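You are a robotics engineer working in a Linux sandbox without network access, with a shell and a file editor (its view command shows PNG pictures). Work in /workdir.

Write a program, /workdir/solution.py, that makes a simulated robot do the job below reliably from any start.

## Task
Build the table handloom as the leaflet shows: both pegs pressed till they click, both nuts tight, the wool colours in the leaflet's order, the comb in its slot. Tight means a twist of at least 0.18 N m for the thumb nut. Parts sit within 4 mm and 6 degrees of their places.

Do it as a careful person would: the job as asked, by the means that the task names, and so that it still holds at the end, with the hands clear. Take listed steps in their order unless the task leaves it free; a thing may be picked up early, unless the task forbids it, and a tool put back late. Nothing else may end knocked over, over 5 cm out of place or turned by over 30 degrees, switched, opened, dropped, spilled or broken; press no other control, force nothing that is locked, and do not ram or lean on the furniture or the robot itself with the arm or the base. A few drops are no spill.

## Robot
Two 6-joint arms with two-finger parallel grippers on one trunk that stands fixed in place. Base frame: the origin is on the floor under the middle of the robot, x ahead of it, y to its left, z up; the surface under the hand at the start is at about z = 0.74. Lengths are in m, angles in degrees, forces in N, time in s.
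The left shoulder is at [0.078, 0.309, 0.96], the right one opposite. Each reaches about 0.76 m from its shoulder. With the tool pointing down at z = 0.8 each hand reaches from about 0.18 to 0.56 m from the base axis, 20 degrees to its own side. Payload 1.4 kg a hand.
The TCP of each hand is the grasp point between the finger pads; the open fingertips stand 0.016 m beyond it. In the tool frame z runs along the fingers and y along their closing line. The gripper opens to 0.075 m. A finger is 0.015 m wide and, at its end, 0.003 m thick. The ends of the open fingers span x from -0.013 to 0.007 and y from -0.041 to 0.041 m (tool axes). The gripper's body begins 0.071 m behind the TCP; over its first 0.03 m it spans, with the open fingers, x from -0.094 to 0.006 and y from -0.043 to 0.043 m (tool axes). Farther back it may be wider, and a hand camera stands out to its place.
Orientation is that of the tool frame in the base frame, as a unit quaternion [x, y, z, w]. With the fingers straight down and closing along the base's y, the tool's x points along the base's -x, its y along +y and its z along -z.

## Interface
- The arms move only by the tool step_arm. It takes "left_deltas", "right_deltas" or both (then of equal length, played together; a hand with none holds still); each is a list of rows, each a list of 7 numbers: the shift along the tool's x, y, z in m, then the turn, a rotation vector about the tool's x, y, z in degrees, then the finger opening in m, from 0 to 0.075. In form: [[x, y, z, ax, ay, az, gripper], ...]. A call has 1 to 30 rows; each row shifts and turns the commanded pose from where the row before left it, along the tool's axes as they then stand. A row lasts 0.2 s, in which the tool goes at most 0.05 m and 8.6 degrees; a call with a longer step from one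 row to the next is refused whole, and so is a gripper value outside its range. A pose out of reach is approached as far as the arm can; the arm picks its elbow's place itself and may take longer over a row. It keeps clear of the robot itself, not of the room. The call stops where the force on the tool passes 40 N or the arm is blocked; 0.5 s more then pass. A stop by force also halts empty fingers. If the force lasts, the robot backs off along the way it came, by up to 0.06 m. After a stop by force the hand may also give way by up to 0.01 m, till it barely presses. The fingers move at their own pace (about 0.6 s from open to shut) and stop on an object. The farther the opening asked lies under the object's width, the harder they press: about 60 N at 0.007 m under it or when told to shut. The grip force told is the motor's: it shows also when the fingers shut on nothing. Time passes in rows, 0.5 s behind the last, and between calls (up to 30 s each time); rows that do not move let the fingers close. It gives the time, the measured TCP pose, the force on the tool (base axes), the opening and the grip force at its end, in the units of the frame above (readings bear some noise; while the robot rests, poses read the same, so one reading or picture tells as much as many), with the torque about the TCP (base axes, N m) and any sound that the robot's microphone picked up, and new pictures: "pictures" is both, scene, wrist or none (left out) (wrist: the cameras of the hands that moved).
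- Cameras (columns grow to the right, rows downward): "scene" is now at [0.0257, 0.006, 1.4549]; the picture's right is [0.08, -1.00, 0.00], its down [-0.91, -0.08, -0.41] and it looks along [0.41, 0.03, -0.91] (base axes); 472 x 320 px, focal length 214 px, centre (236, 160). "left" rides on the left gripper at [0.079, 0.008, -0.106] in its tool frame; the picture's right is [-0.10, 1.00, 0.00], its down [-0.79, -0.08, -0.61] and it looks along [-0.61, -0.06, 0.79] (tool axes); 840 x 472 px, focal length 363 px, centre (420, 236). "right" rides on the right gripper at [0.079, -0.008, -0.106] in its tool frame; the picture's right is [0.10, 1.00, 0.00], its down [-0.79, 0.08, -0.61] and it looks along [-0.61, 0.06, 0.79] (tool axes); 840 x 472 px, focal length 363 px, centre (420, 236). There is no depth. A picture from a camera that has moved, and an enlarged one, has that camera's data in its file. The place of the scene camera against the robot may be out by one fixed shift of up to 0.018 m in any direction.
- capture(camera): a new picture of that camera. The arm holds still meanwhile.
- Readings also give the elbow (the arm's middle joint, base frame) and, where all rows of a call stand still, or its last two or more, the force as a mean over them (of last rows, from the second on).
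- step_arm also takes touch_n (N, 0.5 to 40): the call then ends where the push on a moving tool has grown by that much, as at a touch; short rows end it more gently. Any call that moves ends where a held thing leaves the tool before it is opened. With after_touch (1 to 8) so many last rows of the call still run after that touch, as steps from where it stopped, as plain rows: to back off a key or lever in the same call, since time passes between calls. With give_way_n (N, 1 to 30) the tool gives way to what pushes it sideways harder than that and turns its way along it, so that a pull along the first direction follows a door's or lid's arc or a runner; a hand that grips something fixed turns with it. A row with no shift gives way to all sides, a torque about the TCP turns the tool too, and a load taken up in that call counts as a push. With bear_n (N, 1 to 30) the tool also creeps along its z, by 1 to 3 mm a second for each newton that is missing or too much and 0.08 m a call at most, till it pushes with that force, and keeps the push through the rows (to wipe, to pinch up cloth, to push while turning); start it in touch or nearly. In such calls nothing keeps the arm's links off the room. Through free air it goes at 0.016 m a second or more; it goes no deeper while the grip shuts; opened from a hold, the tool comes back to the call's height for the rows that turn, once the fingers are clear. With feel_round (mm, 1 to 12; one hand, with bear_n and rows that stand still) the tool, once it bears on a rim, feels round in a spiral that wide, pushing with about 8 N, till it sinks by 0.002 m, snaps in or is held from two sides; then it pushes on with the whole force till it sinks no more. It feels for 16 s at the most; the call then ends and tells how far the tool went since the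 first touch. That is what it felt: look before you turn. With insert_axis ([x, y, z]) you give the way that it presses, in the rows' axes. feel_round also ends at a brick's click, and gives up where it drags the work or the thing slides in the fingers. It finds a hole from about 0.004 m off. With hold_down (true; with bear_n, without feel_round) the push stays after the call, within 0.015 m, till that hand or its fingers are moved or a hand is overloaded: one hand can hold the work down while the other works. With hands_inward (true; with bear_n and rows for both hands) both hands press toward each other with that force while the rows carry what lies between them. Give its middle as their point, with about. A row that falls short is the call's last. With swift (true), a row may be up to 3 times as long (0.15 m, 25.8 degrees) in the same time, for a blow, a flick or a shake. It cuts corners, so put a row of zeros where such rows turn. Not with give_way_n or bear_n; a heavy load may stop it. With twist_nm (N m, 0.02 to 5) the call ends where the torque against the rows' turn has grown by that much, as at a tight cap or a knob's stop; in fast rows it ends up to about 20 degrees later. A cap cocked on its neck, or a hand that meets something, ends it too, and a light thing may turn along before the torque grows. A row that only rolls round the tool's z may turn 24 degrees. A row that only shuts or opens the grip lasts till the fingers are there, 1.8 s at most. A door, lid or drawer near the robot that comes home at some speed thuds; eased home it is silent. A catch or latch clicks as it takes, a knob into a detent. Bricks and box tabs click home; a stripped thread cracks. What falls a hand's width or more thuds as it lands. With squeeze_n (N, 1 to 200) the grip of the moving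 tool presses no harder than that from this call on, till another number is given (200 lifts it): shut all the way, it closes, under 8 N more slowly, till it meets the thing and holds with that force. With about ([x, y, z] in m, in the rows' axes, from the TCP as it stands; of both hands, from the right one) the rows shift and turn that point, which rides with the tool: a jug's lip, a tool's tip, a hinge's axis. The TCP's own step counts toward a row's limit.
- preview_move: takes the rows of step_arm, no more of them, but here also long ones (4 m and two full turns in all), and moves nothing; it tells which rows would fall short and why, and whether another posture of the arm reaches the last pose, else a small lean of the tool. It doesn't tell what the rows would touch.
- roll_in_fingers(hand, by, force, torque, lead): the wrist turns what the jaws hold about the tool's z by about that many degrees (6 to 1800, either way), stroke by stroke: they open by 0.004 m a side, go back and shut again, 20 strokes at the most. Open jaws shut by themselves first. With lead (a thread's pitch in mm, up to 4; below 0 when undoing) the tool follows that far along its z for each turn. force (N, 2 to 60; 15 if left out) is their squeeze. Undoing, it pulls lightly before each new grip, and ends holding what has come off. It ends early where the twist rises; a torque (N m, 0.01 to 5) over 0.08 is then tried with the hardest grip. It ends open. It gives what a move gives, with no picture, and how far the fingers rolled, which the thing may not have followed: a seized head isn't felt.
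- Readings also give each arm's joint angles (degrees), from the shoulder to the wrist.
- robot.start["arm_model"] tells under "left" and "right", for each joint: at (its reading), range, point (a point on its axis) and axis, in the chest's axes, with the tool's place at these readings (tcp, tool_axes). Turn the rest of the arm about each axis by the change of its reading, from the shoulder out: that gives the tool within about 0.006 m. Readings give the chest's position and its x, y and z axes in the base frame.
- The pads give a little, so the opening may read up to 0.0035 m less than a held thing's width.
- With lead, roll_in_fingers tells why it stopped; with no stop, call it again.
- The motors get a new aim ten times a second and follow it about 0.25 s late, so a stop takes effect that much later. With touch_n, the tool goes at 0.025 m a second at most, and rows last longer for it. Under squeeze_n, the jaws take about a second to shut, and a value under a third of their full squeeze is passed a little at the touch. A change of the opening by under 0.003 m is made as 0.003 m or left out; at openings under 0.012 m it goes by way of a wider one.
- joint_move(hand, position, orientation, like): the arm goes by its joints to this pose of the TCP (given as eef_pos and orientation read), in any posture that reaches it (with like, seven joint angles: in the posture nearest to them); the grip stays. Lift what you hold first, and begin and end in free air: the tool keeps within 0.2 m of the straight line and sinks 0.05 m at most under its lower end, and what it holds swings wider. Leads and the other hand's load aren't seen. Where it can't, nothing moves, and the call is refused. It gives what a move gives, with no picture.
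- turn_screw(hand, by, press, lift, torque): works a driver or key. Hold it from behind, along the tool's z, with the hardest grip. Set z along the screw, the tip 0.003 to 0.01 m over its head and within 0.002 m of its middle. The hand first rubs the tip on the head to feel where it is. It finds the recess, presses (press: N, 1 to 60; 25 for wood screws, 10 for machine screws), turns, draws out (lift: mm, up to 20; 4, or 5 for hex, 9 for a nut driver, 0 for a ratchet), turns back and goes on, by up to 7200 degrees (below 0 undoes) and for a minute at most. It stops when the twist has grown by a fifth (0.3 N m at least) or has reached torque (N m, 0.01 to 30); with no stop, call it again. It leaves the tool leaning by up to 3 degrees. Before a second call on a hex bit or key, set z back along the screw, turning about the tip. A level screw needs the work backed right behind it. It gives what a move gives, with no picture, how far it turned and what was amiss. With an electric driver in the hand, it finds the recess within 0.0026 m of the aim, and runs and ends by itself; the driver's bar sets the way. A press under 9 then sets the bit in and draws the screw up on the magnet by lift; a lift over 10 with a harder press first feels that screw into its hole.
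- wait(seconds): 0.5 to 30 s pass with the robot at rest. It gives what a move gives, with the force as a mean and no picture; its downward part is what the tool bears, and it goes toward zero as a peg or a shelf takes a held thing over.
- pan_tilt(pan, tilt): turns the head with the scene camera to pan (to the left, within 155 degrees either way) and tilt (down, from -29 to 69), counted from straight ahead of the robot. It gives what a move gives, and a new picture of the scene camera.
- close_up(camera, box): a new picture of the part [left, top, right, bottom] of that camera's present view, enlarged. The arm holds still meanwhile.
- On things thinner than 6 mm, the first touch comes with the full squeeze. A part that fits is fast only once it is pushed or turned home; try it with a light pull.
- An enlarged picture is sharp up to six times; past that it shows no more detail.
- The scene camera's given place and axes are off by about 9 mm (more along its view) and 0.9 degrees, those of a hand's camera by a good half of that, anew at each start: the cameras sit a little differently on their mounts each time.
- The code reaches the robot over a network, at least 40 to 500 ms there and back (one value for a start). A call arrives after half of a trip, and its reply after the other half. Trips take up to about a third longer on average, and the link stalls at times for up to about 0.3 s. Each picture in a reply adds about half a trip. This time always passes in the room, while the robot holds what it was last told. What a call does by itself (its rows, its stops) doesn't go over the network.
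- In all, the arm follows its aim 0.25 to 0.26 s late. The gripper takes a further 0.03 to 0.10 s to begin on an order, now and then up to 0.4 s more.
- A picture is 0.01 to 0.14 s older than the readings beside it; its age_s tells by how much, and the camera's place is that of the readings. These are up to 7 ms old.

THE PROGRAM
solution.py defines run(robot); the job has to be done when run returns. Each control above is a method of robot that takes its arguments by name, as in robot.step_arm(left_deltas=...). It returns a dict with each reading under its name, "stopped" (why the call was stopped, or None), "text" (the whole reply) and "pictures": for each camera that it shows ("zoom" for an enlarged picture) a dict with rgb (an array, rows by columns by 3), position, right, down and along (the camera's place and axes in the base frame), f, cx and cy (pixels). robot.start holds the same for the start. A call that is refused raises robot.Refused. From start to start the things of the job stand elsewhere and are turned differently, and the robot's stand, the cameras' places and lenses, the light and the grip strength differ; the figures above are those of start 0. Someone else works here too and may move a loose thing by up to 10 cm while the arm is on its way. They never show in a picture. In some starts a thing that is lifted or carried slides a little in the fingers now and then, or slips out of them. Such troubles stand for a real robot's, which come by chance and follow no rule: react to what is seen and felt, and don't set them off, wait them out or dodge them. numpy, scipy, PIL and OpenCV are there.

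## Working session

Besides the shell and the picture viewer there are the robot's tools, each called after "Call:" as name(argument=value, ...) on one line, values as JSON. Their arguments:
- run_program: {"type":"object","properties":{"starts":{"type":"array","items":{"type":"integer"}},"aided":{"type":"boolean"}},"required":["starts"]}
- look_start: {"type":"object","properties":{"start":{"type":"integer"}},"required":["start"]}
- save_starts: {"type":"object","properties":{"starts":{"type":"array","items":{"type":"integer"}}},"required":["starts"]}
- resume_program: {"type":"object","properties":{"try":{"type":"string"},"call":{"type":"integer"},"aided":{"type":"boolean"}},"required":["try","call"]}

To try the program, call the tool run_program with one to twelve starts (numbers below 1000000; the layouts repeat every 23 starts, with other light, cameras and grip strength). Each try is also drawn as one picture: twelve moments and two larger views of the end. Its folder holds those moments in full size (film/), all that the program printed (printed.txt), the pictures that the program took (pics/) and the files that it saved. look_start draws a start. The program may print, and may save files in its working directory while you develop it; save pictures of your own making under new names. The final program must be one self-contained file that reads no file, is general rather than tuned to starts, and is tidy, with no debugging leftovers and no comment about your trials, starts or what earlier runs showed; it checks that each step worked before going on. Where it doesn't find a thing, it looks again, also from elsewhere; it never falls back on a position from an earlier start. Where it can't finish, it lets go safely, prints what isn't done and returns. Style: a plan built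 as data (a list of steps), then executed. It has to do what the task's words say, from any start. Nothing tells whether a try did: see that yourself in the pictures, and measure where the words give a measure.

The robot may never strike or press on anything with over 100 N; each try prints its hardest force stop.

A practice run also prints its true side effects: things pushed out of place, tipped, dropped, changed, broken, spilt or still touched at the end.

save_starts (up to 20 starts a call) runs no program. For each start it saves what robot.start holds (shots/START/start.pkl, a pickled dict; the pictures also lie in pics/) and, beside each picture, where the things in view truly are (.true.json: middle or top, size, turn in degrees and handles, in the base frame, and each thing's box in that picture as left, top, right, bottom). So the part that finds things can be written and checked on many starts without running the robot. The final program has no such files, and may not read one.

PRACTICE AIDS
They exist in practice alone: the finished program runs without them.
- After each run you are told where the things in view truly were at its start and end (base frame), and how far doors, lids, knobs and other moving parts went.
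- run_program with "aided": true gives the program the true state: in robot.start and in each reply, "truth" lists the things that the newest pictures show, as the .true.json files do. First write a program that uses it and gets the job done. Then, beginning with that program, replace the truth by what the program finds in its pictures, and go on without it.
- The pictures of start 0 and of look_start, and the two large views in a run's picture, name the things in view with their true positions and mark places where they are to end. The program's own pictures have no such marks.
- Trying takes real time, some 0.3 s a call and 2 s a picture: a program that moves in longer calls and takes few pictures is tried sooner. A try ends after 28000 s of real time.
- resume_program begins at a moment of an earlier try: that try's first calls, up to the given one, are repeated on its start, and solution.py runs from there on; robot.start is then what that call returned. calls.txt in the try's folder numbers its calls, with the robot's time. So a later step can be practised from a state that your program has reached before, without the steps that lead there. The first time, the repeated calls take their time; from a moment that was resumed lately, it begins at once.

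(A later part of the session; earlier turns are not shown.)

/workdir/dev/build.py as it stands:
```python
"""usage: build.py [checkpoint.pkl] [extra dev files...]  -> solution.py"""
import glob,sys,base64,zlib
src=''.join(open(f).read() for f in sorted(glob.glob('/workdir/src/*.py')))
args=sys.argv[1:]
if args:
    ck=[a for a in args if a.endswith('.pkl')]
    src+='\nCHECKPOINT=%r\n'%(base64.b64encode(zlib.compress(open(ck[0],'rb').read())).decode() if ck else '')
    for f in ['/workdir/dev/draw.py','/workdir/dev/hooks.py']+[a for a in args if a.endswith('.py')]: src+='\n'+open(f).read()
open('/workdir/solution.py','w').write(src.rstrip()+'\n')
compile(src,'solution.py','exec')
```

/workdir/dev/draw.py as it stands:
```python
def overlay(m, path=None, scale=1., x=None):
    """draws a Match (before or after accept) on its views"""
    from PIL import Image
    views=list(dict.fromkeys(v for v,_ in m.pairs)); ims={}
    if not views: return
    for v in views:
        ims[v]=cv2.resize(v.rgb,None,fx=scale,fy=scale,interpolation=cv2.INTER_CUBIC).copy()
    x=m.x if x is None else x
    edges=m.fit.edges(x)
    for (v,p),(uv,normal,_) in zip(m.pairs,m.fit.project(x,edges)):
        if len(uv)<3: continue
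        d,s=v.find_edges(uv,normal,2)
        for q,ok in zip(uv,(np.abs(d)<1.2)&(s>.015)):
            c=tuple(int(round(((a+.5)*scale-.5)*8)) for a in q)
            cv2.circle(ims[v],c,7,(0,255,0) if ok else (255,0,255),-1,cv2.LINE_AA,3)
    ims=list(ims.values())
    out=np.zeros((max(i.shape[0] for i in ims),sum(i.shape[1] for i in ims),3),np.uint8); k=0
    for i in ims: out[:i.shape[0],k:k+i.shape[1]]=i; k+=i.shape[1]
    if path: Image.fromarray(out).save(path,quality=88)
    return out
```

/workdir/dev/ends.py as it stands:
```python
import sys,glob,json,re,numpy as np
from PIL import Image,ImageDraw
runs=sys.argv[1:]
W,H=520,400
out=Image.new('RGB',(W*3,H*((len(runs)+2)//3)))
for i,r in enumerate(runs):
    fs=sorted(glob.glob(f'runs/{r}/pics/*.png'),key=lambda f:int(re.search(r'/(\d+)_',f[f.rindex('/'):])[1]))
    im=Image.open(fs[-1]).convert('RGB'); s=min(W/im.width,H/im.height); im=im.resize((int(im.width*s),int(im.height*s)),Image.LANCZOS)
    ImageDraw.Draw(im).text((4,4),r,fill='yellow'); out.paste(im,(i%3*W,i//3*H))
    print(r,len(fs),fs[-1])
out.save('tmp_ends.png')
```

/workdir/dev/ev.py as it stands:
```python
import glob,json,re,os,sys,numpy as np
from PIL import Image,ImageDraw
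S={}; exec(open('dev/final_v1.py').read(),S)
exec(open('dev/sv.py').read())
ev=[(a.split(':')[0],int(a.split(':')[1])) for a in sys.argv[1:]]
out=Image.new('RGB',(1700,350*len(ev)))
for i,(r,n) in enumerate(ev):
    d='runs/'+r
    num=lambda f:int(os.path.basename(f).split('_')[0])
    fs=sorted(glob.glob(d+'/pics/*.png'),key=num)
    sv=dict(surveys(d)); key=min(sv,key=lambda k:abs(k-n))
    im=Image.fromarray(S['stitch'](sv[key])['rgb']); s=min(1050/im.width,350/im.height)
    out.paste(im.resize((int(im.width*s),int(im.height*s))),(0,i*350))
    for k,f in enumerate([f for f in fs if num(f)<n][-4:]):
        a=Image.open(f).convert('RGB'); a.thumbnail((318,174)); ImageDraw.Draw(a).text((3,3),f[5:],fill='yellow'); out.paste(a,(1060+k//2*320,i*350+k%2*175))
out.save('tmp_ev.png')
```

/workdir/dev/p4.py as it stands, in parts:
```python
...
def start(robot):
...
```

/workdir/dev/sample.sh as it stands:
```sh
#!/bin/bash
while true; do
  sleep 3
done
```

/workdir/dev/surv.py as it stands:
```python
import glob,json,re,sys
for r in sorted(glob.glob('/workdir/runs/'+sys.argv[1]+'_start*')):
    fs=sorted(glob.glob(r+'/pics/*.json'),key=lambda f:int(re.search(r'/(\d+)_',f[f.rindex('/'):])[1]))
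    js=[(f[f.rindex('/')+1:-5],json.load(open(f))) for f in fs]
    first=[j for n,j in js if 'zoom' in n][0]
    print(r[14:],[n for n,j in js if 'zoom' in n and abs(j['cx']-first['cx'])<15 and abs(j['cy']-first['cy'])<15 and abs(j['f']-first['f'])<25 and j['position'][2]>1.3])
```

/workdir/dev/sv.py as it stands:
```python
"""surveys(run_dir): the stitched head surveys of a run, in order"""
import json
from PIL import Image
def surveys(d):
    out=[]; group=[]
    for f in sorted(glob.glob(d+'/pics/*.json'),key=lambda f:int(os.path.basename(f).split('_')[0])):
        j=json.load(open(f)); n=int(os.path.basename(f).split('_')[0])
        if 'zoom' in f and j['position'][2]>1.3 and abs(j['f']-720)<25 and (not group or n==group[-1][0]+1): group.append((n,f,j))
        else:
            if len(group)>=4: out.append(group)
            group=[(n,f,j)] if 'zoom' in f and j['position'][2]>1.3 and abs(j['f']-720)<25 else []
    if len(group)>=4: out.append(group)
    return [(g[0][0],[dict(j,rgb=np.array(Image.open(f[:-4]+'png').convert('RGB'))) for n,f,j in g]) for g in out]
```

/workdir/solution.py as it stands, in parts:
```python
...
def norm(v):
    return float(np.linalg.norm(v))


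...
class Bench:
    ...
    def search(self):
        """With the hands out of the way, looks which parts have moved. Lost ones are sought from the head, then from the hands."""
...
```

```bash
cd /workdir && python dev/build.py && cp solution.py dev/final_v4.py && diff dev/final_v3.py solution.py; python -c "
import ast;ast.parse(open('solution.py').read());print('ok')"; python - <<'E'
import os,re
used={int(re.search(r'start(\d+)',d)[1]) for d in os.listdir('runs') if 'start' in d}|{int(d) for d in os.listdir('shots') if d.isdigit()}
for ns in ([511861,330257,64311,875359,129950,456320],[707070,263511,18888,592644,814203,345678]): print([(n,n%23,n in used) for n in ns])
print(511861%23)
E
```

```text
1797a1798,1799
>                 if not (one[1:] and two[1:]):   # at the very end of an arm's reach
>                     continue
ok
[(511861, 19, False), (330257, 0, False), (64311, 3, False), (875359, 2, False), (129950, 0, False), (456320, 0, False)]
[(707070, 4, False), (263511, 0, False), (18888, 5, False), (592644, 3, False), (814203, 3, False), (345678, 11, False)]
19
```

```bash
cd /workdir && python - <<'E'
import os,re,random
used={int(re.search(r'start(\d+)',d)[1]) for d in os.listdir('runs') if 'start' in d}|{int(d) for d in os.listdir('shots') if d.isdigit()}
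for ns in ([511861,330257,875359,64312+2,129951,456341],[707070,263518,18896,592650,814217,345678]): print([(n,n%23,n in used) for n in ns])
E
```

```text
[(511861, 19, False), (330257, 0, False), (875359, 2, False), (64314, 6, False), (129951, 1, False), (456341, 21, False)]
[(707070, 4, False), (263518, 7, False), (18896, 13, False), (592650, 9, False), (814217, 17, False), (345678, 11, False)]
```

Call:
run_program(starts=[511861,330257,875359,64314,129951,456341])

```text
start 511861: the program ran to its end; ended at 2557 s after 1410 calls; force stops 0; side effects: none; picture: runs/069_start511861/film.png
truly, at the start (base frame, m): loom base middle [0.533, 0.017, 0.767], turned -87.0 degrees; warp beam middle [0.452, -0.213, 0.757], turned 3.0 degrees; red heddle rod middle [0.455, -0.26, 0.754], turned 3.0 degrees; warp beam middle [0.457, -0.306, 0.757], turned 3.0 degrees; loom upright middle [0.517, 0.414, 0.754], turned -87.0 degrees; loom upright middle [0.516, 0.326, 0.754], turned -87.0 degrees; bobbin rail middle [0.479, 0.23, 0.766], turned -1.0 degrees; blue wool bobbin middle [0.405, -0.363, 0.764], turned -87.0 degrees; cream wool bobbin middle [0.488, -0.419, 0.764], turned -87.0 degrees; yellow wool bobbin middle [0.408, -0.423, 0.764], turned -87.0 degrees; black wool bobbin middle [0.485, -0.358, 0.764], turned -87.0 degrees; small beating comb middle [0.35, 0.322, 0.755], turned 179.0 degrees; warping peg middle [0.325, -0.367, 0.77], turned -87.0 degrees; thumb nut middle [0.337, 0.426, 0.755], turned -91.0 degrees; warping peg middle [0.329, -0.427, 0.77], turned -87.0 degrees; thumb nut middle [0.387, 0.425, 0.755], turned -91.0 degrees
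truly, at the end (base frame, m): loom base middle [0.357, 0.004, 0.767], turned -89.0 degrees; warp beam middle [0.365, 0.006, 0.801], turned 91.0 degrees; red heddle rod middle [0.366, 0.005, 0.845], turned 91.0 degrees; warp beam middle [0.365, 0.005, 0.889], turned 91.0 degrees; loom upright middle [0.38, -0.105, 0.843], turned -89.0 degrees; loom upright middle [0.376, 0.115, 0.843], turned -90.0 degrees; bobbin rail middle [0.392, 0.004, 0.932], turned -89.0 degrees; red wool bobbin middle [0.391, 0.072, 0.944], turned -8.0 degrees; blue wool bobbin middle [0.391, 0.045, 0.944], turned 68.0 degrees; cream wool bobbin middle [0.391, 0.018, 0.944], turned 68.0 degrees; green wool bobbin middle [0.392, -0.009, 0.944], turned 24.0 degrees; yellow wool bobbin middle [0.393, -0.037, 0.944], turned 22.0 degrees; black wool bobbin middle [0.393, -0.064, 0.944], turned 50.0 degrees; small beating comb middle [0.295, 0.003, 0.789], turned -89.0 degrees; warping peg middle [0.295, 0.088, 0.8], turned -9.0 degrees; thumb nut middle [0.39, 0.115, 0.935], turned -179.0 degrees
The loom is built.

start 330257: the program ran to its end; ended at 2010 s after 1447 calls; force stops 0; side effects: none; picture: runs/069_start330257/film.png
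truly, at the start (base frame, m): loom base middle [0.548, 0.055, 0.767], turned -99.0 degrees; warp beam middle [0.501, -0.165, 0.757], turned -1.0 degrees; red heddle rod middle [0.501, -0.212, 0.754], turned -1.0 degrees; warp beam middle [0.5, -0.258, 0.757], turned -1.0 degrees; loom upright middle [0.547, 0.465, 0.754], turned -93.0 degrees; loom upright middle [0.537, 0.377, 0.754], turned -93.0 degrees; bobbin rail middle [0.489, 0.286, 0.766], turned -7.0 degrees; red wool bobbin middle [0.604, -0.314, 0.764], turned -91.0 degrees; blue wool bobbin middle [0.444, -0.311, 0.764], turned -91.0 degrees; cream wool bobbin middle [0.523, -0.373, 0.764], turned -91.0 degrees; green wool bobbin middle [0.603, -0.374, 0.764], turned -91.0 degrees; yellow wool bobbin middle [0.443, -0.372, 0.764], turned -91.0 degrees; black wool bobbin middle [0.524, -0.312, 0.764], turned -91.0 degrees; small beating comb middle [0.371, 0.392, 0.755], turned 173.0 degrees; warping peg middle [0.364, -0.31, 0.77], turned -91.0 degrees; thumb nut middle [0.369, 0.496, 0.755], turned -97.0 degrees
truly, at the end (base frame, m): loom base middle [0.367, 0.024, 0.767], turned -90.0 degrees; warp beam middle [0.374, 0.022, 0.801], turned 90.0 degrees; red heddle rod middle [0.374, 0.024, 0.845], turned 90.0 degrees; warp beam middle [0.376, 0.022, 0.889], turned 90.0 degrees; loom upright middle [0.388, -0.086, 0.843], turned -90.0 degrees; loom upright middle [0.389, 0.133, 0.843], turned -91.0 degrees; bobbin rail middle [0.403, 0.023, 0.932], turned -90.0 degrees; red wool bobbin middle [0.403, 0.09, 0.944], turned -7.0 degrees; blue wool bobbin middle [0.403, 0.063, 0.944], turned 23.0 degrees; cream wool bobbin middle [0.403, 0.036, 0.944], turned -2.0 degrees; green wool bobbin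 middle [0.402, 0.009, 0.944], turned 23.0 degrees; yellow wool bobbin middle [0.402, -0.018, 0.944], turned -21.0 degrees; black wool bobbin middle [0.402, -0.045, 0.944], turned 22.0 degrees; small beating comb middle [0.306, 0.024, 0.79], turned -91.0 degrees; warping peg middle [0.308, 0.109, 0.801], turned -15.0 degrees; thumb nut middle [0.403, 0.133, 0.935], turned 174.0 degrees
The loom is built.

start 875359: the program ran to its end; ended at 2497 s after 1427 calls; force stops 0; side effects: none; picture: runs/069_start875359/film.png
truly, at the start (base frame, m): loom base middle [0.584, -0.017, 0.767], turned -89.0 degrees; warp beam middle [0.476, -0.26, 0.757], turned 5.0 degrees; red heddle rod middle [0.48, -0.306, 0.754], turned 5.0 degrees; warp beam middle [0.483, -0.353, 0.757], turned 5.0 degrees; loom upright middle [0.534, 0.392, 0.754], turned -83.0 degrees; loom upright middle [0.538, 0.303, 0.754], turned -83.0 degrees; bobbin rail middle [0.506, 0.206, 0.766], turned 2.0 degrees; red wool bobbin middle [0.593, -0.398, 0.764], turned -85.0 degrees; blue wool bobbin middle [0.433, -0.411, 0.764], turned -85.0 degrees; cream wool bobbin middle [0.518, -0.465, 0.764], turned -85.0 degrees; green wool bobbin middle [0.598, -0.458, 0.764], turned -85.0 degrees; yellow wool bobbin middle [0.438, -0.471, 0.764], turned -85.0 degrees; black wool bobbin middle [0.513, -0.404, 0.764], turned -85.0 degrees; small beating comb middle [0.373, 0.29, 0.755], turned -178.0 degrees; warping peg middle [0.353, -0.418, 0.77], turned -85.0 degrees; thumb nut middle [0.353, 0.393, 0.755], turned -88.0 degrees
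truly, at the end (base frame, m): loom base middle [0.356, -0.003, 0.767], turned -92.0 degrees; warp beam middle [0.364, -0.004, 0.801], turned 89.0 degrees; red heddle rod middle [0.363, -0.004, 0.845], turned 88.0 degrees; warp beam middle [0.363, -0.004, 0.889], turned 89.0 degrees; loom upright middle [0.374, -0.113, 0.843], turned -92.0 degrees; loom upright middle [0.38, 0.107, 0.843], turned -92.0 degrees; bobbin rail middle [0.391, -0.004, 0.932], turned -92.0 degrees; red wool bobbin middle [0.393, 0.063, 0.944], turned -25.0 degrees; blue wool bobbin middle [0.393, 0.036, 0.944], turned 66.0 degrees; cream wool bobbin middle [0.392, 0.009, 0.944], turned 4.0 degrees; green wool bobbin middle [0.391, -0.018, 0.944], turned 21.0 degrees; yellow wool bobbin middle [0.39, -0.044, 0.944], turned 66.0 degrees; black wool bobbin middle [0.389, -0.072, 0.944], turned 49.0 degrees; small beating comb middle [0.294, -0.002, 0.789], turned -92.0 degrees; warping peg middle [0.298, 0.084, 0.8], turned -11.0 degrees; thumb nut middle [0.388, -0.113, 0.935], turned -101.0 degrees
The loom is built.

start 64314: the program ran to its end; ended at 2207 s after 1461 calls; force stops 0; side effects: none; picture: runs/069_start64314/film.png
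truly, at the start (base frame, m): loom base middle [0.592, 0.119, 0.767], turned -83.0 degrees; warp beam middle [0.471, -0.103, 0.757], turned 2.0 degrees; red heddle rod middle [0.473, -0.15, 0.754], turned 2.0 degrees; warp beam middle [0.474, -0.196, 0.757], turned 2.0 degrees; loom upright middle [0.535, 0.531, 0.754], turned -94.0 degrees; loom upright middle [0.522, 0.444, 0.754], turned -94.0 degrees; bobbin rail middle [0.472, 0.354, 0.766], turned -8.0 degrees; red wool bobbin middle [0.581, -0.247, 0.764], turned -88.0 degrees; blue wool bobbin middle [0.421, -0.252, 0.764], turned -88.0 degrees; cream wool bobbin middle [0.503, -0.31, 0.764], turned -88.0 degrees; green wool bobbin middle [0.583, -0.307, 0.764], turned -88.0 degrees; yellow wool bobbin middle [0.423, -0.312, 0.764], turned -88.0 degrees; black wool bobbin middle [0.501, -0.249, 0.764], turned -88.0 degrees; small beating comb middle [0.357, 0.462, 0.755], turned 172.0 degrees; warping peg middle [0.341, -0.254, 0.77], turned -88.0 degrees; thumb nut middle [0.357, 0.566, 0.755], turned -98.0 degrees
truly, at the end (base frame, m): loom base middle [0.386, 0.08, 0.767], turned -91.0 degrees; warp beam middle [0.395, 0.081, 0.801], turned 89.0 degrees; red heddle rod middle [0.395, 0.082, 0.845], turned 89.0 degrees; warp beam middle [0.395, 0.082, 0.889], turned 89.0 degrees; loom upright middle [0.406, -0.03, 0.843], turned -92.0 degrees; loom upright middle [0.41, 0.19, 0.843], turned -92.0 degrees; bobbin rail middle [0.422, 0.08, 0.932], turned -91.0 degrees; red wool bobbin middle [0.423, 0.148, 0.944], turned 85.0 degrees; blue wool bobbin middle [0.423, 0.12, 0.944], turned 16.0 degrees; cream wool bobbin middle [0.421, 0.093, 0.944], turned 49.0 degrees; green wool bobbin middle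 [0.422, 0.067, 0.944], turned 50.0 degrees; yellow wool bobbin middle [0.422, 0.039, 0.944], turned 68.0 degrees; black wool bobbin middle [0.421, 0.012, 0.944], turned -25.0 degrees; small beating comb middle [0.324, 0.081, 0.789], turned -91.0 degrees; warping peg middle [0.328, 0.166, 0.801], turned -88.0 degrees; thumb nut middle [0.423, 0.19, 0.935], turned -173.0 degrees
The loom is built.

start 129951: the program ran to its end; ended at 2271 s after 1501 calls; force stops 0; side effects: none; picture: runs/069_start129951/film.png
truly, at the start (base frame, m): loom base middle [0.526, 0.106, 0.767], turned -64.0 degrees; warp beam middle [0.465, -0.117, 0.757], turned -1.0 degrees; red heddle rod middle [0.464, -0.164, 0.754], turned -1.0 degrees; warp beam middle [0.462, -0.21, 0.757], turned -1.0 degrees; loom upright middle [0.551, 0.519, 0.754], turned -87.0 degrees; loom upright middle [0.55, 0.431, 0.754], turned -87.0 degrees; bobbin rail middle [0.513, 0.335, 0.766], turned -1.0 degrees; red wool bobbin middle [0.566, -0.266, 0.764], turned -91.0 degrees; blue wool bobbin middle [0.406, -0.263, 0.764], turned -91.0 degrees; cream wool bobbin middle [0.485, -0.325, 0.764], turned -91.0 degrees; green wool bobbin middle [0.565, -0.327, 0.764], turned -91.0 degrees; yellow wool bobbin middle [0.405, -0.323, 0.764], turned -91.0 degrees; black wool bobbin middle [0.486, -0.265, 0.764], turned -91.0 degrees; small beating comb middle [0.384, 0.427, 0.755], turned 179.0 degrees; warping peg middle [0.326, -0.261, 0.77], turned -91.0 degrees; thumb nut middle [0.37, 0.53, 0.755], turned -91.0 degrees
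truly, at the end (base frame, m): loom base middle [0.375, 0.069, 0.767], turned -93.0 degrees; warp beam middle [0.384, 0.069, 0.801], turned 87.0 degrees; red heddle rod middle [0.383, 0.068, 0.845], turned 87.0 degrees; warp beam middle [0.383, 0.07, 0.889], turned 87.0 degrees; loom upright middle [0.39, -0.041, 0.843], turned -94.0 degrees; loom upright middle [0.403, 0.178, 0.843], turned -94.0 degrees; bobbin rail middle [0.41, 0.067, 0.932], turned -93.0 degrees; red wool bobbin middle [0.413, 0.135, 0.944], turned 10.0 degrees; blue wool bobbin middle [0.412, 0.107, 0.944], turned -80.0 degrees; cream wool bobbin middle [0.41, 0.08, 0.944], turned -20.0 degrees; green wool bobbin middle [0.409, 0.053, 0.944], turned 40.0 degrees; yellow wool bobbin middle [0.407, 0.026, 0.944], turned 64.0 degrees; black wool bobbin middle [0.406, 0.0, 0.944], turned 22.0 degrees; small beating comb middle [0.313, 0.072, 0.789], turned -94.0 degrees; warping peg middle [0.32, 0.158, 0.8], turned -95.0 degrees; thumb nut middle [0.404, -0.042, 0.935], turned 134.0 degrees
The loom is built.

start 456341: the program ran to its end; ended at 2114 s after 1407 calls; force stops 0; side effects: none; picture: runs/069_start456341/film.png
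truly, at the start (base frame, m): loom base middle [0.534, 0.131, 0.767], turned -87.0 degrees; warp beam middle [0.414, -0.118, 0.757], turned 8.0 degrees; red heddle rod middle [0.42, -0.164, 0.754], turned 8.0 degrees; warp beam middle [0.426, -0.21, 0.757], turned 8.0 degrees; loom upright middle [0.507, 0.534, 0.754], turned -87.0 degrees; loom upright middle [0.505, 0.446, 0.754], turned -87.0 degrees; bobbin rail middle [0.467, 0.35, 0.766], turned -1.0 degrees; red wool bobbin middle [0.538, -0.249, 0.764], turned -82.0 degrees; blue wool bobbin middle [0.379, -0.271, 0.764], turned -82.0 degrees; cream wool bobbin middle [0.467, -0.32, 0.764], turned -82.0 degrees; yellow wool bobbin middle [0.387, -0.331, 0.764], turned -82.0 degrees; black wool bobbin middle [0.458, -0.26, 0.764], turned -82.0 degrees; small beating comb middle [0.339, 0.443, 0.755], turned 179.0 degrees; warping peg middle [0.3, -0.281, 0.77], turned -82.0 degrees; thumb nut middle [0.326, 0.547, 0.755], turned -91.0 degrees; warping peg middle [0.308, -0.341, 0.77], turned -82.0 degrees
truly, at the end (base frame, m): loom base middle [0.373, 0.071, 0.767], turned -91.0 degrees; warp beam middle [0.382, 0.073, 0.801], turned 89.0 degrees; red heddle rod middle [0.381, 0.071, 0.845], turned 89.0 degrees; warp beam middle [0.381, 0.071, 0.889], turned 89.0 degrees; loom upright middle [0.393, -0.039, 0.843], turned -91.0 degrees; loom upright middle [0.397, 0.181, 0.843], turned -92.0 degrees; bobbin rail middle [0.408, 0.071, 0.932], turned -91.0 degrees; red wool bobbin middle [0.411, 0.138, 0.944], turned -84.0 degrees; blue wool bobbin middle [0.409, 0.111, 0.944], turned 66.0 degrees; cream wool bobbin middle [0.408, 0.084, 0.944], turned 66.0 degrees; green wool bobbin middle [0.408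, 0.058, 0.944], turned 36.0 degrees; yellow wool bobbin middle [0.407, 0.03, 0.944], turned 67.0 degrees; black wool bobbin middle [0.406, 0.003, 0.944], turned 52.0 degrees; small beating comb middle [0.311, 0.072, 0.789], turned -91.0 degrees; warping peg middle [0.315, 0.158, 0.801], turned 80.0 degrees; thumb nut middle [0.41, 0.18, 0.935], turned 103.0 degrees
The loom is built.
```

Call:
run_program(starts=[707070,263518,18896,592650,814217,345678])

```text
start 707070: the program ran to its end; ended at 1884 s after 1383 calls; force stops 0; side effects: none; picture: runs/070_start707070/film.png
truly, at the start (base frame, m): loom base middle [0.582, 0.041, 0.767], turned -84.0 degrees; warp beam middle [0.483, -0.166, 0.757], turned 2.0 degrees; red heddle rod middle [0.484, -0.212, 0.754], turned 2.0 degrees; warp beam middle [0.486, -0.259, 0.757], turned 2.0 degrees; loom upright middle [0.549, 0.469, 0.754], turned -99.0 degrees; loom upright middle [0.529, 0.383, 0.754], turned -99.0 degrees; bobbin rail middle [0.473, 0.297, 0.766], turned -13.0 degrees; red wool bobbin middle [0.593, -0.308, 0.764], turned -88.0 degrees; blue wool bobbin middle [0.434, -0.315, 0.764], turned -88.0 degrees; cream wool bobbin middle [0.516, -0.372, 0.764], turned -88.0 degrees; green wool bobbin middle [0.596, -0.369, 0.764], turned -88.0 degrees; yellow wool bobbin middle [0.436, -0.375, 0.764], turned -88.0 degrees; black wool bobbin middle [0.513, -0.311, 0.764], turned -88.0 degrees; small beating comb middle [0.366, 0.415, 0.755], turned 167.0 degrees; warping peg middle [0.354, -0.318, 0.77], turned -88.0 degrees; thumb nut middle [0.374, 0.518, 0.755], turned -103.0 degrees
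truly, at the end (base frame, m): loom base middle [0.376, 0.021, 0.767], turned -90.0 degrees; warp beam middle [0.383, 0.02, 0.801], turned 90.0 degrees; red heddle rod middle [0.383, 0.021, 0.845], turned 90.0 degrees; warp beam middle [0.383, 0.021, 0.889], turned 90.0 degrees; loom upright middle [0.396, -0.089, 0.843], turned -91.0 degrees; loom upright middle [0.397, 0.131, 0.843], turned -91.0 degrees; bobbin rail middle [0.411, 0.02, 0.932], turned -90.0 degrees; red wool bobbin middle [0.411, 0.088, 0.944], turned -20.0 degrees; blue wool bobbin middle [0.411, 0.061, 0.944], turned 48.0 degrees; cream wool bobbin middle [0.411, 0.033, 0.944], turned 3.0 degrees; green wool bobbin middle [0.411, 0.007, 0.944], turned 3.0 degrees; yellow wool bobbin middle [0.41, -0.02, 0.944], turned 92.0 degrees; black wool bobbin middle [0.411, -0.047, 0.944], turned 48.0 degrees; small beating comb middle [0.314, 0.021, 0.789], turned -91.0 degrees; warping peg middle [0.316, 0.106, 0.8], turned -28.0 degrees; thumb nut middle [0.411, 0.131, 0.935], turned 168.0 degrees
The loom is built.

start 263518: the program ran to its end; ended at 2024 s after 1423 calls; force stops 0; side effects: none; picture: runs/070_start263518/film.png
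truly, at the start (base frame, m): loom base middle [0.546, -0.11, 0.767], turned -89.0 degrees; warp beam middle [0.467, -0.317, 0.757], turned 3.0 degrees; red heddle rod middle [0.47, -0.363, 0.754], turned 3.0 degrees; warp beam middle [0.472, -0.41, 0.757], turned 3.0 degrees; loom upright middle [0.571, 0.308, 0.754], turned -103.0 degrees; loom upright middle [0.545, 0.224, 0.754], turned -103.0 degrees; bobbin rail middle [0.482, 0.142, 0.766], turned -17.0 degrees; red wool bobbin middle [0.579, -0.459, 0.764], turned -87.0 degrees; blue wool bobbin middle [0.419, -0.466, 0.764], turned -87.0 degrees; cream wool bobbin middle [0.502, -0.523, 0.764], turned -87.0 degrees; green wool bobbin middle [0.582, -0.519, 0.764], turned -87.0 degrees; yellow wool bobbin middle [0.422, -0.527, 0.764], turned -87.0 degrees; black wool bobbin middle [0.499, -0.462, 0.764], turned -87.0 degrees; small beating comb middle [0.385, 0.267, 0.755], turned 163.0 degrees; warping peg middle [0.34, -0.47, 0.77], turned -87.0 degrees; thumb nut middle [0.401, 0.37, 0.755], turned -107.0 degrees
truly, at the end (base frame, m): loom base middle [0.373, -0.049, 0.767], turned -90.0 degrees; warp beam middle [0.381, -0.05, 0.801], turned 90.0 degrees; red heddle rod middle [0.381, -0.048, 0.845], turned 89.0 degrees; warp beam middle [0.381, -0.05, 0.889], turned 90.0 degrees; loom upright middle [0.394, -0.159, 0.843], turned -90.0 degrees; loom upright middle [0.395, 0.061, 0.843], turned -91.0 degrees; bobbin rail middle [0.408, -0.05, 0.932], turned -90.0 degrees; red wool bobbin middle [0.408, 0.017, 0.944], turned 8.0 degrees; blue wool bobbin middle [0.408, -0.009, 0.944], turned 111.0 degrees; cream wool bobbin middle [0.408, -0.037, 0.944], turned 65.0 degrees; green wool bobbin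 middle [0.408, -0.064, 0.944], turned 21.0 degrees; yellow wool bobbin middle [0.407, -0.09, 0.944], turned 21.0 degrees; black wool bobbin middle [0.407, -0.117, 0.944], turned 20.0 degrees; small beating comb middle [0.311, -0.049, 0.789], turned -91.0 degrees; warping peg middle [0.313, 0.036, 0.8], turned -42.0 degrees; thumb nut middle [0.408, 0.061, 0.935], turned -136.0 degrees
The loom is built.

start 18896: the program ran to its end; ended at 2091 s after 1435 calls; force stops 0; side effects: none; picture: runs/070_start18896/film.png
truly, at the start (base frame, m): loom base middle [0.631, -0.08, 0.767], turned -99.0 degrees; warp beam middle [0.508, -0.317, 0.757], turned 7.0 degrees; red heddle rod middle [0.513, -0.363, 0.754], turned 7.0 degrees; warp beam middle [0.519, -0.409, 0.757], turned 7.0 degrees; loom upright middle [0.565, 0.337, 0.754], turned -87.0 degrees; loom upright middle [0.564, 0.249, 0.754], turned -87.0 degrees; bobbin rail middle [0.527, 0.153, 0.766], turned -1.0 degrees; red wool bobbin middle [0.629, -0.45, 0.764], turned -83.0 degrees; blue wool bobbin middle [0.471, -0.469, 0.764], turned -83.0 degrees; cream wool bobbin middle [0.557, -0.52, 0.764], turned -83.0 degrees; green wool bobbin middle [0.637, -0.51, 0.764], turned -83.0 degrees; yellow wool bobbin middle [0.478, -0.529, 0.764], turned -83.0 degrees; black wool bobbin middle [0.55, -0.46, 0.764], turned -83.0 degrees; small beating comb middle [0.398, 0.245, 0.755], turned 179.0 degrees; warping peg middle [0.391, -0.478, 0.77], turned -83.0 degrees; thumb nut middle [0.384, 0.348, 0.755], turned -91.0 degrees
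truly, at the end (base frame, m): loom base middle [0.397, -0.041, 0.767], turned -90.0 degrees; warp beam middle [0.406, -0.041, 0.801], turned 90.0 degrees; red heddle rod middle [0.405, -0.041, 0.845], turned 90.0 degrees; warp beam middle [0.405, -0.041, 0.889], turned 90.0 degrees; loom upright middle [0.419, -0.15, 0.843], turned -90.0 degrees; loom upright middle [0.418, 0.069, 0.843], turned -90.0 degrees; bobbin rail middle [0.431, -0.041, 0.932], turned -90.0 degrees; red wool bobbin middle [0.43, 0.026, 0.944], turned 8.0 degrees; blue wool bobbin middle [0.43, -0.001, 0.944], turned 100.0 degrees; cream wool bobbin middle [0.431, -0.028, 0.944], turned -9.0 degrees; green wool bobbin middle [0.431, -0.055, 0.944], turned 23.0 degrees; yellow wool bobbin middle [0.43, -0.081, 0.944], turned 36.0 degrees; black wool bobbin middle [0.431, -0.108, 0.944], turned -22.0 degrees; small beating comb middle [0.336, -0.042, 0.789], turned -90.0 degrees; warping peg middle [0.337, 0.044, 0.801], turned -22.0 degrees; thumb nut middle [0.431, -0.15, 0.935], turned -134.0 degrees
The loom is built.

start 592650: the program ran to its end; ended at 2230 s after 1529 calls; force stops 0; side effects: none; picture: runs/070_start592650/film.png
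truly, at the start (base frame, m): loom base middle [0.542, 0.082, 0.767], turned -87.0 degrees; warp beam middle [0.49, -0.174, 0.757], turned 0.0 degrees; red heddle rod middle [0.49, -0.22, 0.754], turned 0.0 degrees; warp beam middle [0.491, -0.267, 0.757], turned 0.0 degrees; loom upright middle [0.521, 0.462, 0.754], turned -86.0 degrees; loom upright middle [0.521, 0.374, 0.754], turned -86.0 degrees; bobbin rail middle [0.485, 0.277, 0.766], turned 0.0 degrees; blue wool bobbin middle [0.436, -0.321, 0.764], turned -90.0 degrees; cream wool bobbin middle [0.516, -0.381, 0.764], turned -90.0 degrees; yellow wool bobbin middle [0.436, -0.381, 0.764], turned -90.0 degrees; black wool bobbin middle [0.516, -0.321, 0.764], turned -90.0 degrees; small beating comb middle [0.355, 0.368, 0.755], turned 180.0 degrees; warping peg middle [0.356, -0.321, 0.77], turned -90.0 degrees; thumb nut middle [0.34, 0.471, 0.755], turned -90.0 degrees; warping peg middle [0.356, -0.382, 0.77], turned -90.0 degrees; thumb nut middle [0.39, 0.471, 0.755], turned -90.0 degrees
truly, at the end (base frame, m): loom base middle [0.379, 0.008, 0.767], turned -94.0 degrees; warp beam middle [0.387, 0.008, 0.801], turned 86.0 degrees; red heddle rod middle [0.386, 0.006, 0.845], turned 86.0 degrees; warp beam middle [0.386, 0.009, 0.889], turned 86.0 degrees; loom upright middle [0.392, -0.103, 0.843], turned -94.0 degrees; loom upright middle [0.408, 0.116, 0.843], turned -95.0 degrees; bobbin rail middle [0.414, 0.005, 0.932], turned -94.0 degrees; red wool bobbin middle [0.419, 0.072, 0.944], turned -27.0 degrees; blue wool bobbin middle [0.417, 0.045, 0.944], turned 19.0 degrees; cream wool bobbin middle [0.415, 0.018, 0.944], turned -25.0 degrees; green wool bobbin middle [0.413, -0.009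, 0.944], turned -3.0 degrees; yellow wool bobbin middle [0.41, -0.036, 0.944], turned 87.0 degrees; black wool bobbin middle [0.408, -0.062, 0.944], turned 30.0 degrees; small beating comb middle [0.317, 0.013, 0.789], turned -94.0 degrees; warping peg middle [0.325, 0.097, 0.8], turned -19.0 degrees; thumb nut middle [0.421, 0.115, 0.935], turned 177.0 degrees
The loom is built.

start 814217: the program ran to its end; ended at 2200 s after 1510 calls; force stops 0; side effects: none; picture: runs/070_start814217/film.png
truly, at the start (base frame, m): loom base middle [0.581, 0.04, 0.767], turned -94.0 degrees; warp beam middle [0.456, -0.154, 0.757], turned -1.0 degrees; red heddle rod middle [0.455, -0.2, 0.754], turned -1.0 degrees; warp beam middle [0.454, -0.247, 0.757], turned -1.0 degrees; loom upright middle [0.558, 0.467, 0.754], turned -91.0 degrees; loom upright middle [0.55, 0.379, 0.754], turned -91.0 degrees; bobbin rail middle [0.506, 0.286, 0.766], turned -5.0 degrees; red wool bobbin middle [0.558, -0.303, 0.764], turned -91.0 degrees; blue wool bobbin middle [0.398, -0.299, 0.764], turned -91.0 degrees; cream wool bobbin middle [0.476, -0.362, 0.764], turned -91.0 degrees; green wool bobbin middle [0.556, -0.364, 0.764], turned -91.0 degrees; yellow wool bobbin middle [0.396, -0.36, 0.764], turned -91.0 degrees; black wool bobbin middle [0.478, -0.301, 0.764], turned -91.0 degrees; small beating comb middle [0.384, 0.388, 0.755], turned 175.0 degrees; warping peg middle [0.318, -0.297, 0.77], turned -91.0 degrees; thumb nut middle [0.378, 0.491, 0.755], turned -95.0 degrees
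truly, at the end (base frame, m): loom base middle [0.365, 0.041, 0.767], turned -90.0 degrees; warp beam middle [0.372, 0.041, 0.801], turned 90.0 degrees; red heddle rod middle [0.373, 0.041, 0.845], turned 90.0 degrees; warp beam middle [0.373, 0.04, 0.889], turned 90.0 degrees; loom upright middle [0.386, -0.068, 0.843], turned -90.0 degrees; loom upright middle [0.386, 0.152, 0.843], turned -91.0 degrees; bobbin rail middle [0.4, 0.041, 0.932], turned -90.0 degrees; red wool bobbin middle [0.4, 0.108, 0.944], turned -90.0 degrees; blue wool bobbin middle [0.4, 0.081, 0.944], turned 68.0 degrees; cream wool bobbin middle [0.4, 0.055, 0.944], turned -30.0 degrees; green wool bobbin middle [0.4, 0.027, 0.944], turned -1.0 degrees; yellow wool bobbin middle [0.4, 0.0, 0.944], turned 44.0 degrees; black wool bobbin middle [0.4, -0.027, 0.944], turned 69.0 degrees; small beating comb middle [0.303, 0.042, 0.789], turned -90.0 degrees; warping peg middle [0.305, 0.126, 0.8], turned -1.0 degrees; thumb nut middle [0.4, 0.151, 0.935], turned 176.0 degrees
The loom is built.

start 345678: the program ran to its end; ended at 2257 s after 1401 calls; force stops 0; side effects: none; picture: runs/070_start345678/film.png
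truly, at the start (base frame, m): loom base middle [0.637, 0.07, 0.767], turned -75.0 degrees; warp beam middle [0.503, -0.149, 0.757], turned 3.0 degrees; red heddle rod middle [0.506, -0.196, 0.754], turned 3.0 degrees; warp beam middle [0.509, -0.242, 0.757], turned 3.0 degrees; loom upright middle [0.595, 0.473, 0.754], turned -86.0 degrees; loom upright middle [0.595, 0.384, 0.754], turned -86.0 degrees; bobbin rail middle [0.559, 0.288, 0.766], turned 0.0 degrees; red wool bobbin middle [0.617, -0.29, 0.764], turned -87.0 degrees; blue wool bobbin middle [0.457, -0.299, 0.764], turned -87.0 degrees; cream wool bobbin middle [0.541, -0.355, 0.764], turned -87.0 degrees; green wool bobbin middle [0.621, -0.35, 0.764], turned -87.0 degrees; yellow wool bobbin middle [0.461, -0.359, 0.764], turned -87.0 degrees; black wool bobbin middle [0.537, -0.294, 0.764], turned -87.0 degrees; small beating comb middle [0.429, 0.379, 0.755], turned 180.0 degrees; warping peg middle [0.377, -0.304, 0.77], turned -87.0 degrees; thumb nut middle [0.414, 0.482, 0.755], turned -90.0 degrees
truly, at the end (base frame, m): loom base middle [0.401, 0.036, 0.767], turned -92.0 degrees; warp beam middle [0.409, 0.036, 0.801], turned 88.0 degrees; red heddle rod middle [0.409, 0.036, 0.845], turned 88.0 degrees; warp beam middle [0.409, 0.037, 0.889], turned 88.0 degrees; loom upright middle [0.418, -0.075, 0.843], turned -93.0 degrees; loom upright middle [0.426, 0.145, 0.843], turned -93.0 degrees; bobbin rail middle [0.436, 0.034, 0.932], turned -92.0 degrees; red wool bobbin middle [0.439, 0.102, 0.944], turned -26.0 degrees; blue wool bobbin middle [0.438, 0.075, 0.944], turned -42.0 degrees; cream wool bobbin middle [0.436, 0.048, 0.944], turned -38.0 degrees; green wool bobbin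 middle [0.435, 0.02, 0.944], turned 8.0 degrees; yellow wool bobbin middle [0.435, -0.007, 0.944], turned -13.0 degrees; black wool bobbin middle [0.433, -0.033, 0.944], turned 49.0 degrees; small beating comb middle [0.339, 0.037, 0.789], turned -93.0 degrees; warping peg middle [0.344, 0.123, 0.801], turned 16.0 degrees; thumb nut middle [0.432, -0.076, 0.935], turned -133.0 degrees
The loom is built.
```

```bash
cd /workdir && cmp solution.py dev/final_v4.py && echo "solution.py = v4"; for r in runs/069_* runs/070_*; do cmp -s solution.py $r/solution.py || echo differs $r; done; python dev/ends.py $(ls runs | grep -E '^0(69|70)_') >/dev/null; python dev/surv.py 069; python dev/surv.py 070; tail -n 1 dev/mem.log; python - <<'E'
import numpy as np
D={511861:"357 4 -89|365 6 366 5 365 5 380 -105 376 115 392 4 391 72 391 45 391 18 392 -9 393 -37 393 -64 295 3 295 88 390 115",
330257:"367 24 -90|374 22 374 24 376 22 388 -86 389 133 403 23 403 90 403 63 403 36 402 9 402 -18 402 -45 306 24 308 109 403 133",
875359:"356 -3 -92|364 -4 363 -4 363 -4 374 -113 380 107 391 -4 393 63 393 36 392 9 391 -18 390 -44 389 -72 294 -2 298 84 388 -113",
64314:"386 80 -91|395 81 395 82 395 82 406 -30 410 190 422 80 423 148 423 120 421 93 422 67 422 39 421 12 324 81 328 166 423 190",
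129951:"375 69 -93|384 69 383 68 383 70 390 -41 403 178 410 67 413 135 412 107 410 80 409 53 407 26 406 0 313 72 320 158 404 -42",
456341:"373 71 -91|382 73 381 71 381 71 393 -39 397 181 408 71 411 138 409 111 408 84 408 58 407 30 406 3 311 72 315 158 410 180",
707070:"376 21 -90|383 20 383 21 383 21 396 -89 397 131 411 20 411 88 411 61 411 33 411 7 410 -20 411 -47 314 21 316 106 411 131",
263518:"373 -49 -90|381 -50 381 -48 381 -50 394 -159 395 61 408 -50 408 17 408 -9 408 -37 408 -64 407 -90 407 -117 311 -49 313 36 408 61",
18896:"397 -41 -90|406 -41 405 -41 405 -41 419 -150 418 69 431 -41 430 26 430 -1 431 -28 431 -55 430 -81 431 -108 336 -42 337 44 431 -150",
592650:"379 8 -94|387 8 386 6 386 9 392 -103 408 116 414 5 419 72 417 45 415 18 413 -9 410 -36 408 -62 317 13 325 97 421 115",
814217:"365 41 -90|372 41 373 41 373 40 386 -68 386 152 400 41 400 108 400 81 400 55 400 27 400 0 400 -27 303 42 305 126 400 151",
345678:"401 36 -92|409 36 409 36 409 37 418 -75 426 145 436 34 439 102 438 75 436 48 435 20 435 -7 433 -33 339 37 344 123 432 -76"}
out=[]
for n,s in D.items():
    b,p=(np.array(t.split(),float) for t in s.split('|')); a=np.radians(b[2]+90); P=(p.reshape(-1,2)-b[:2])@[[np.cos(a),-np.sin(a)],[np.sin(a),np.cos(a)]]
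    G=np.array([(8,0)]*3+[(21.5,-110),(21.5,110),(35,0)]+[(35,27*(2.5-k)) for k in range(6)]+[(-62,0),(-60,85),(35,110*np.sign(P[-1,1]))])
    out.append('%d: %.1f'%(n,np.linalg.norm(P-G,axis=1).max()))
print('worst offsets, mm:',', '.join(out))
E
```

```text
solution.py = v4
069_start129951 ['009_zoom']
069_start330257 ['007_zoom']
069_start456341 ['008_zoom']
069_start511861 ['009_zoom', '616_zoom']
069_start64314 ['007_zoom']
069_start875359 ['007_zoom']
070_start18896 ['007_zoom']
070_start263518 ['007_zoom', '540_zoom']
070_start345678 ['009_zoom']
070_start592650 ['008_zoom', '455_zoom']
070_start707070 ['007_zoom']
070_start814217 ['007_zoom', '638_zoom']
15:49:27 avail=3526 oom=1 PID:0 
worst offsets, mm: 511861: 1.9, 330257: 2.2, 875359: 1.6, 64314: 2.4, 129951: 1.4, 456341: 2.4, 707070: 1.5, 263518: 1.5, 18896: 2.1, 592650: 1.8, 814217: 1.1, 345678: 1.4
```

View /workdir/tmp_ends.png

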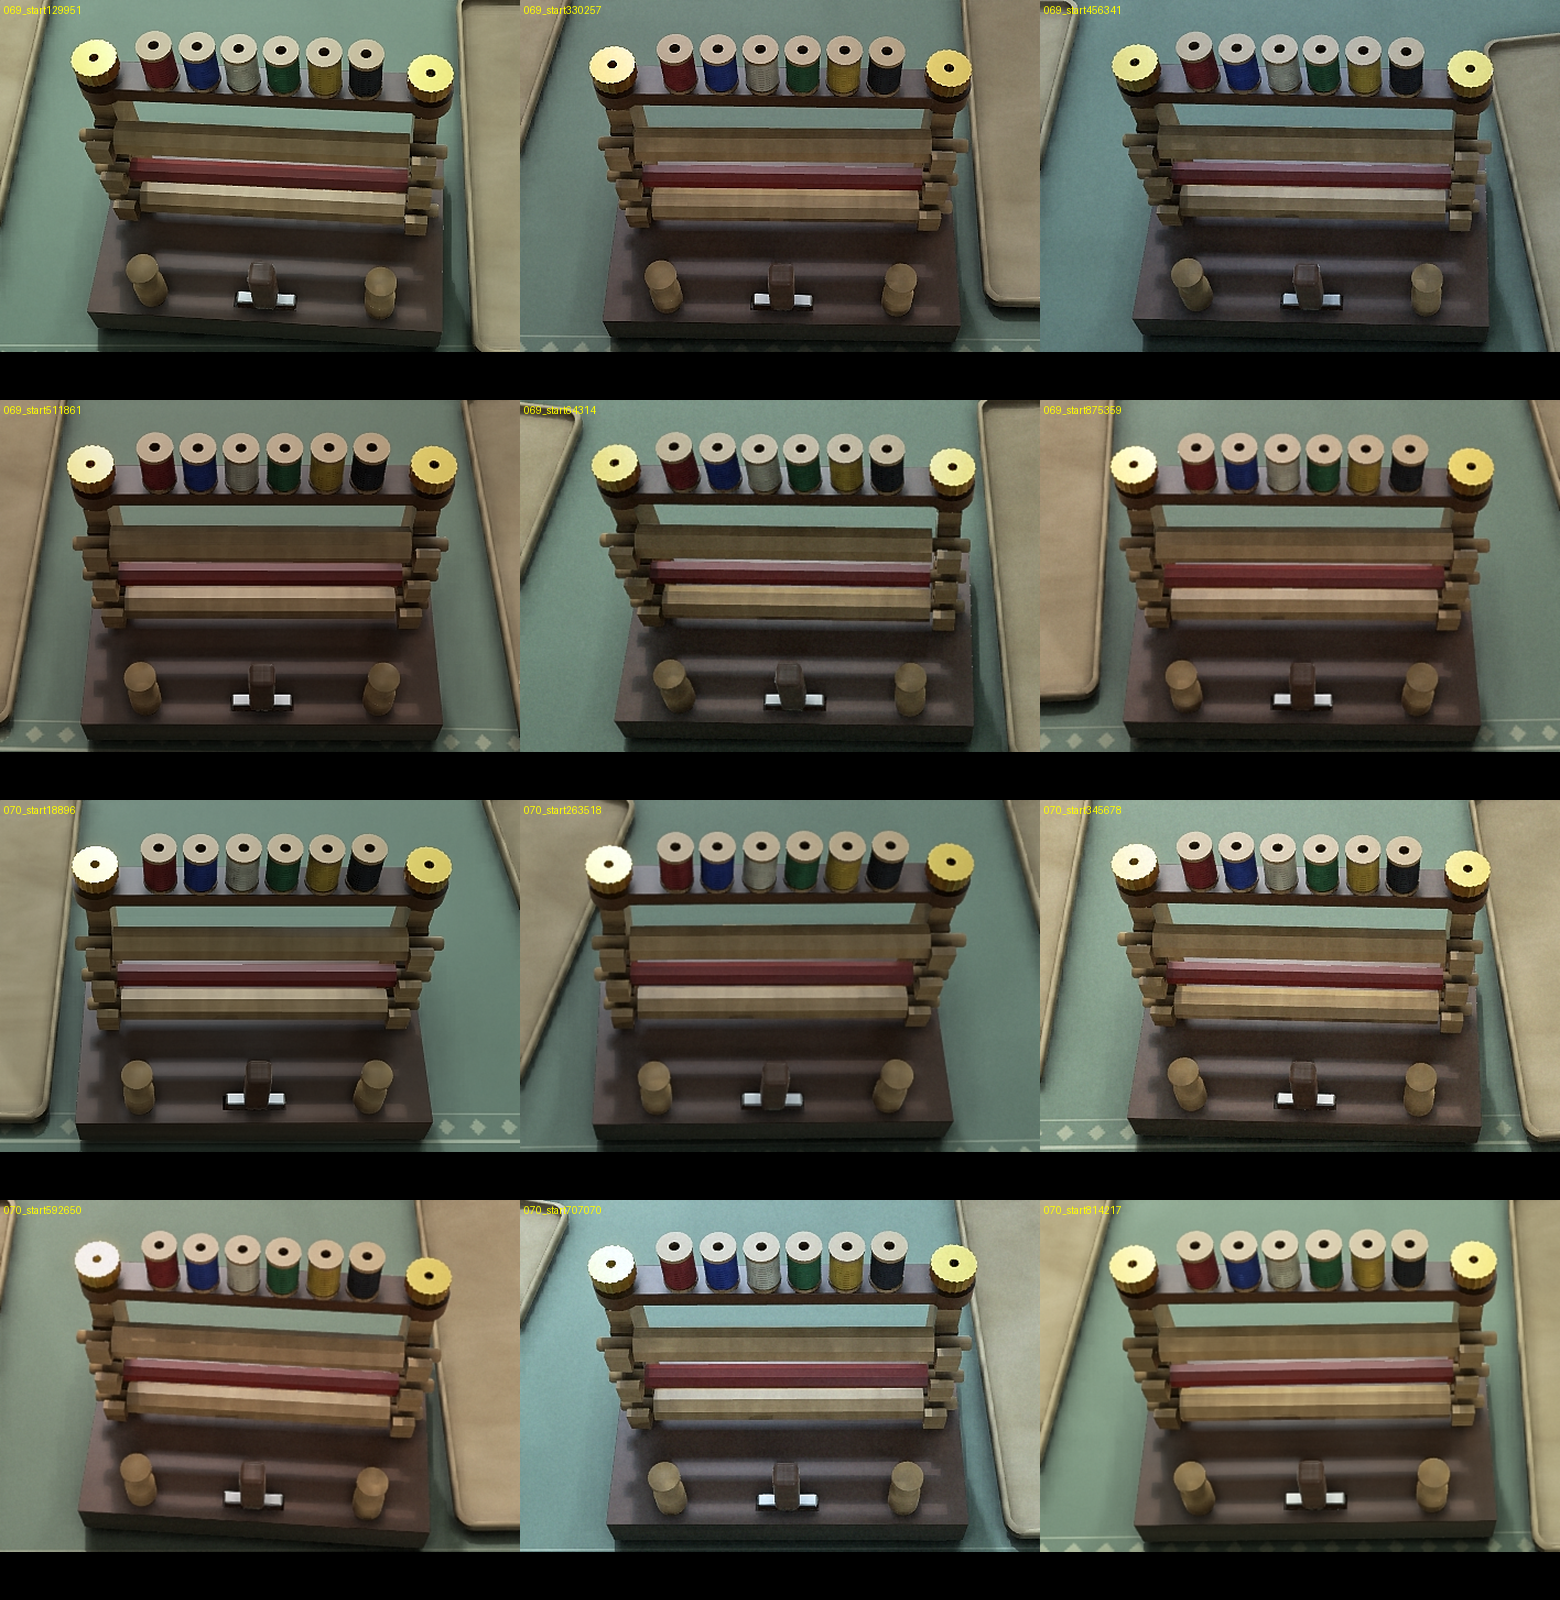

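```bash
cd /workdir && python dev/ev.py 069_start511861:616 070_start263518:540 070_start592650:455 070_start814217:638; for p in $(ps -eo pid,args | awk '$2=="bash" && $3=="dev/sample.sh"{print $1}'); do kill $p; done; grep -nE "open\(|pickle|truth|print\(|import |\.save|imwrite|TODO|debug" solution.py; wc -l solution.py; cmp solution.py dev/final_v4.py && echo unchanged
```

```text
6:import contextlib
7:import itertools
8:import re
10:import cv2
11:import numpy as np
12:from scipy.spatial import ConvexHull
13:from scipy.spatial.transform import Rotation
2408:            print(f'Stopped: {trouble}. Not done:', *(' '.join(map(str, rest)) + ';' for rest in PLAN[nth:]))
2410:    print('The loom is built.')
2410 solution.py
unchanged
```

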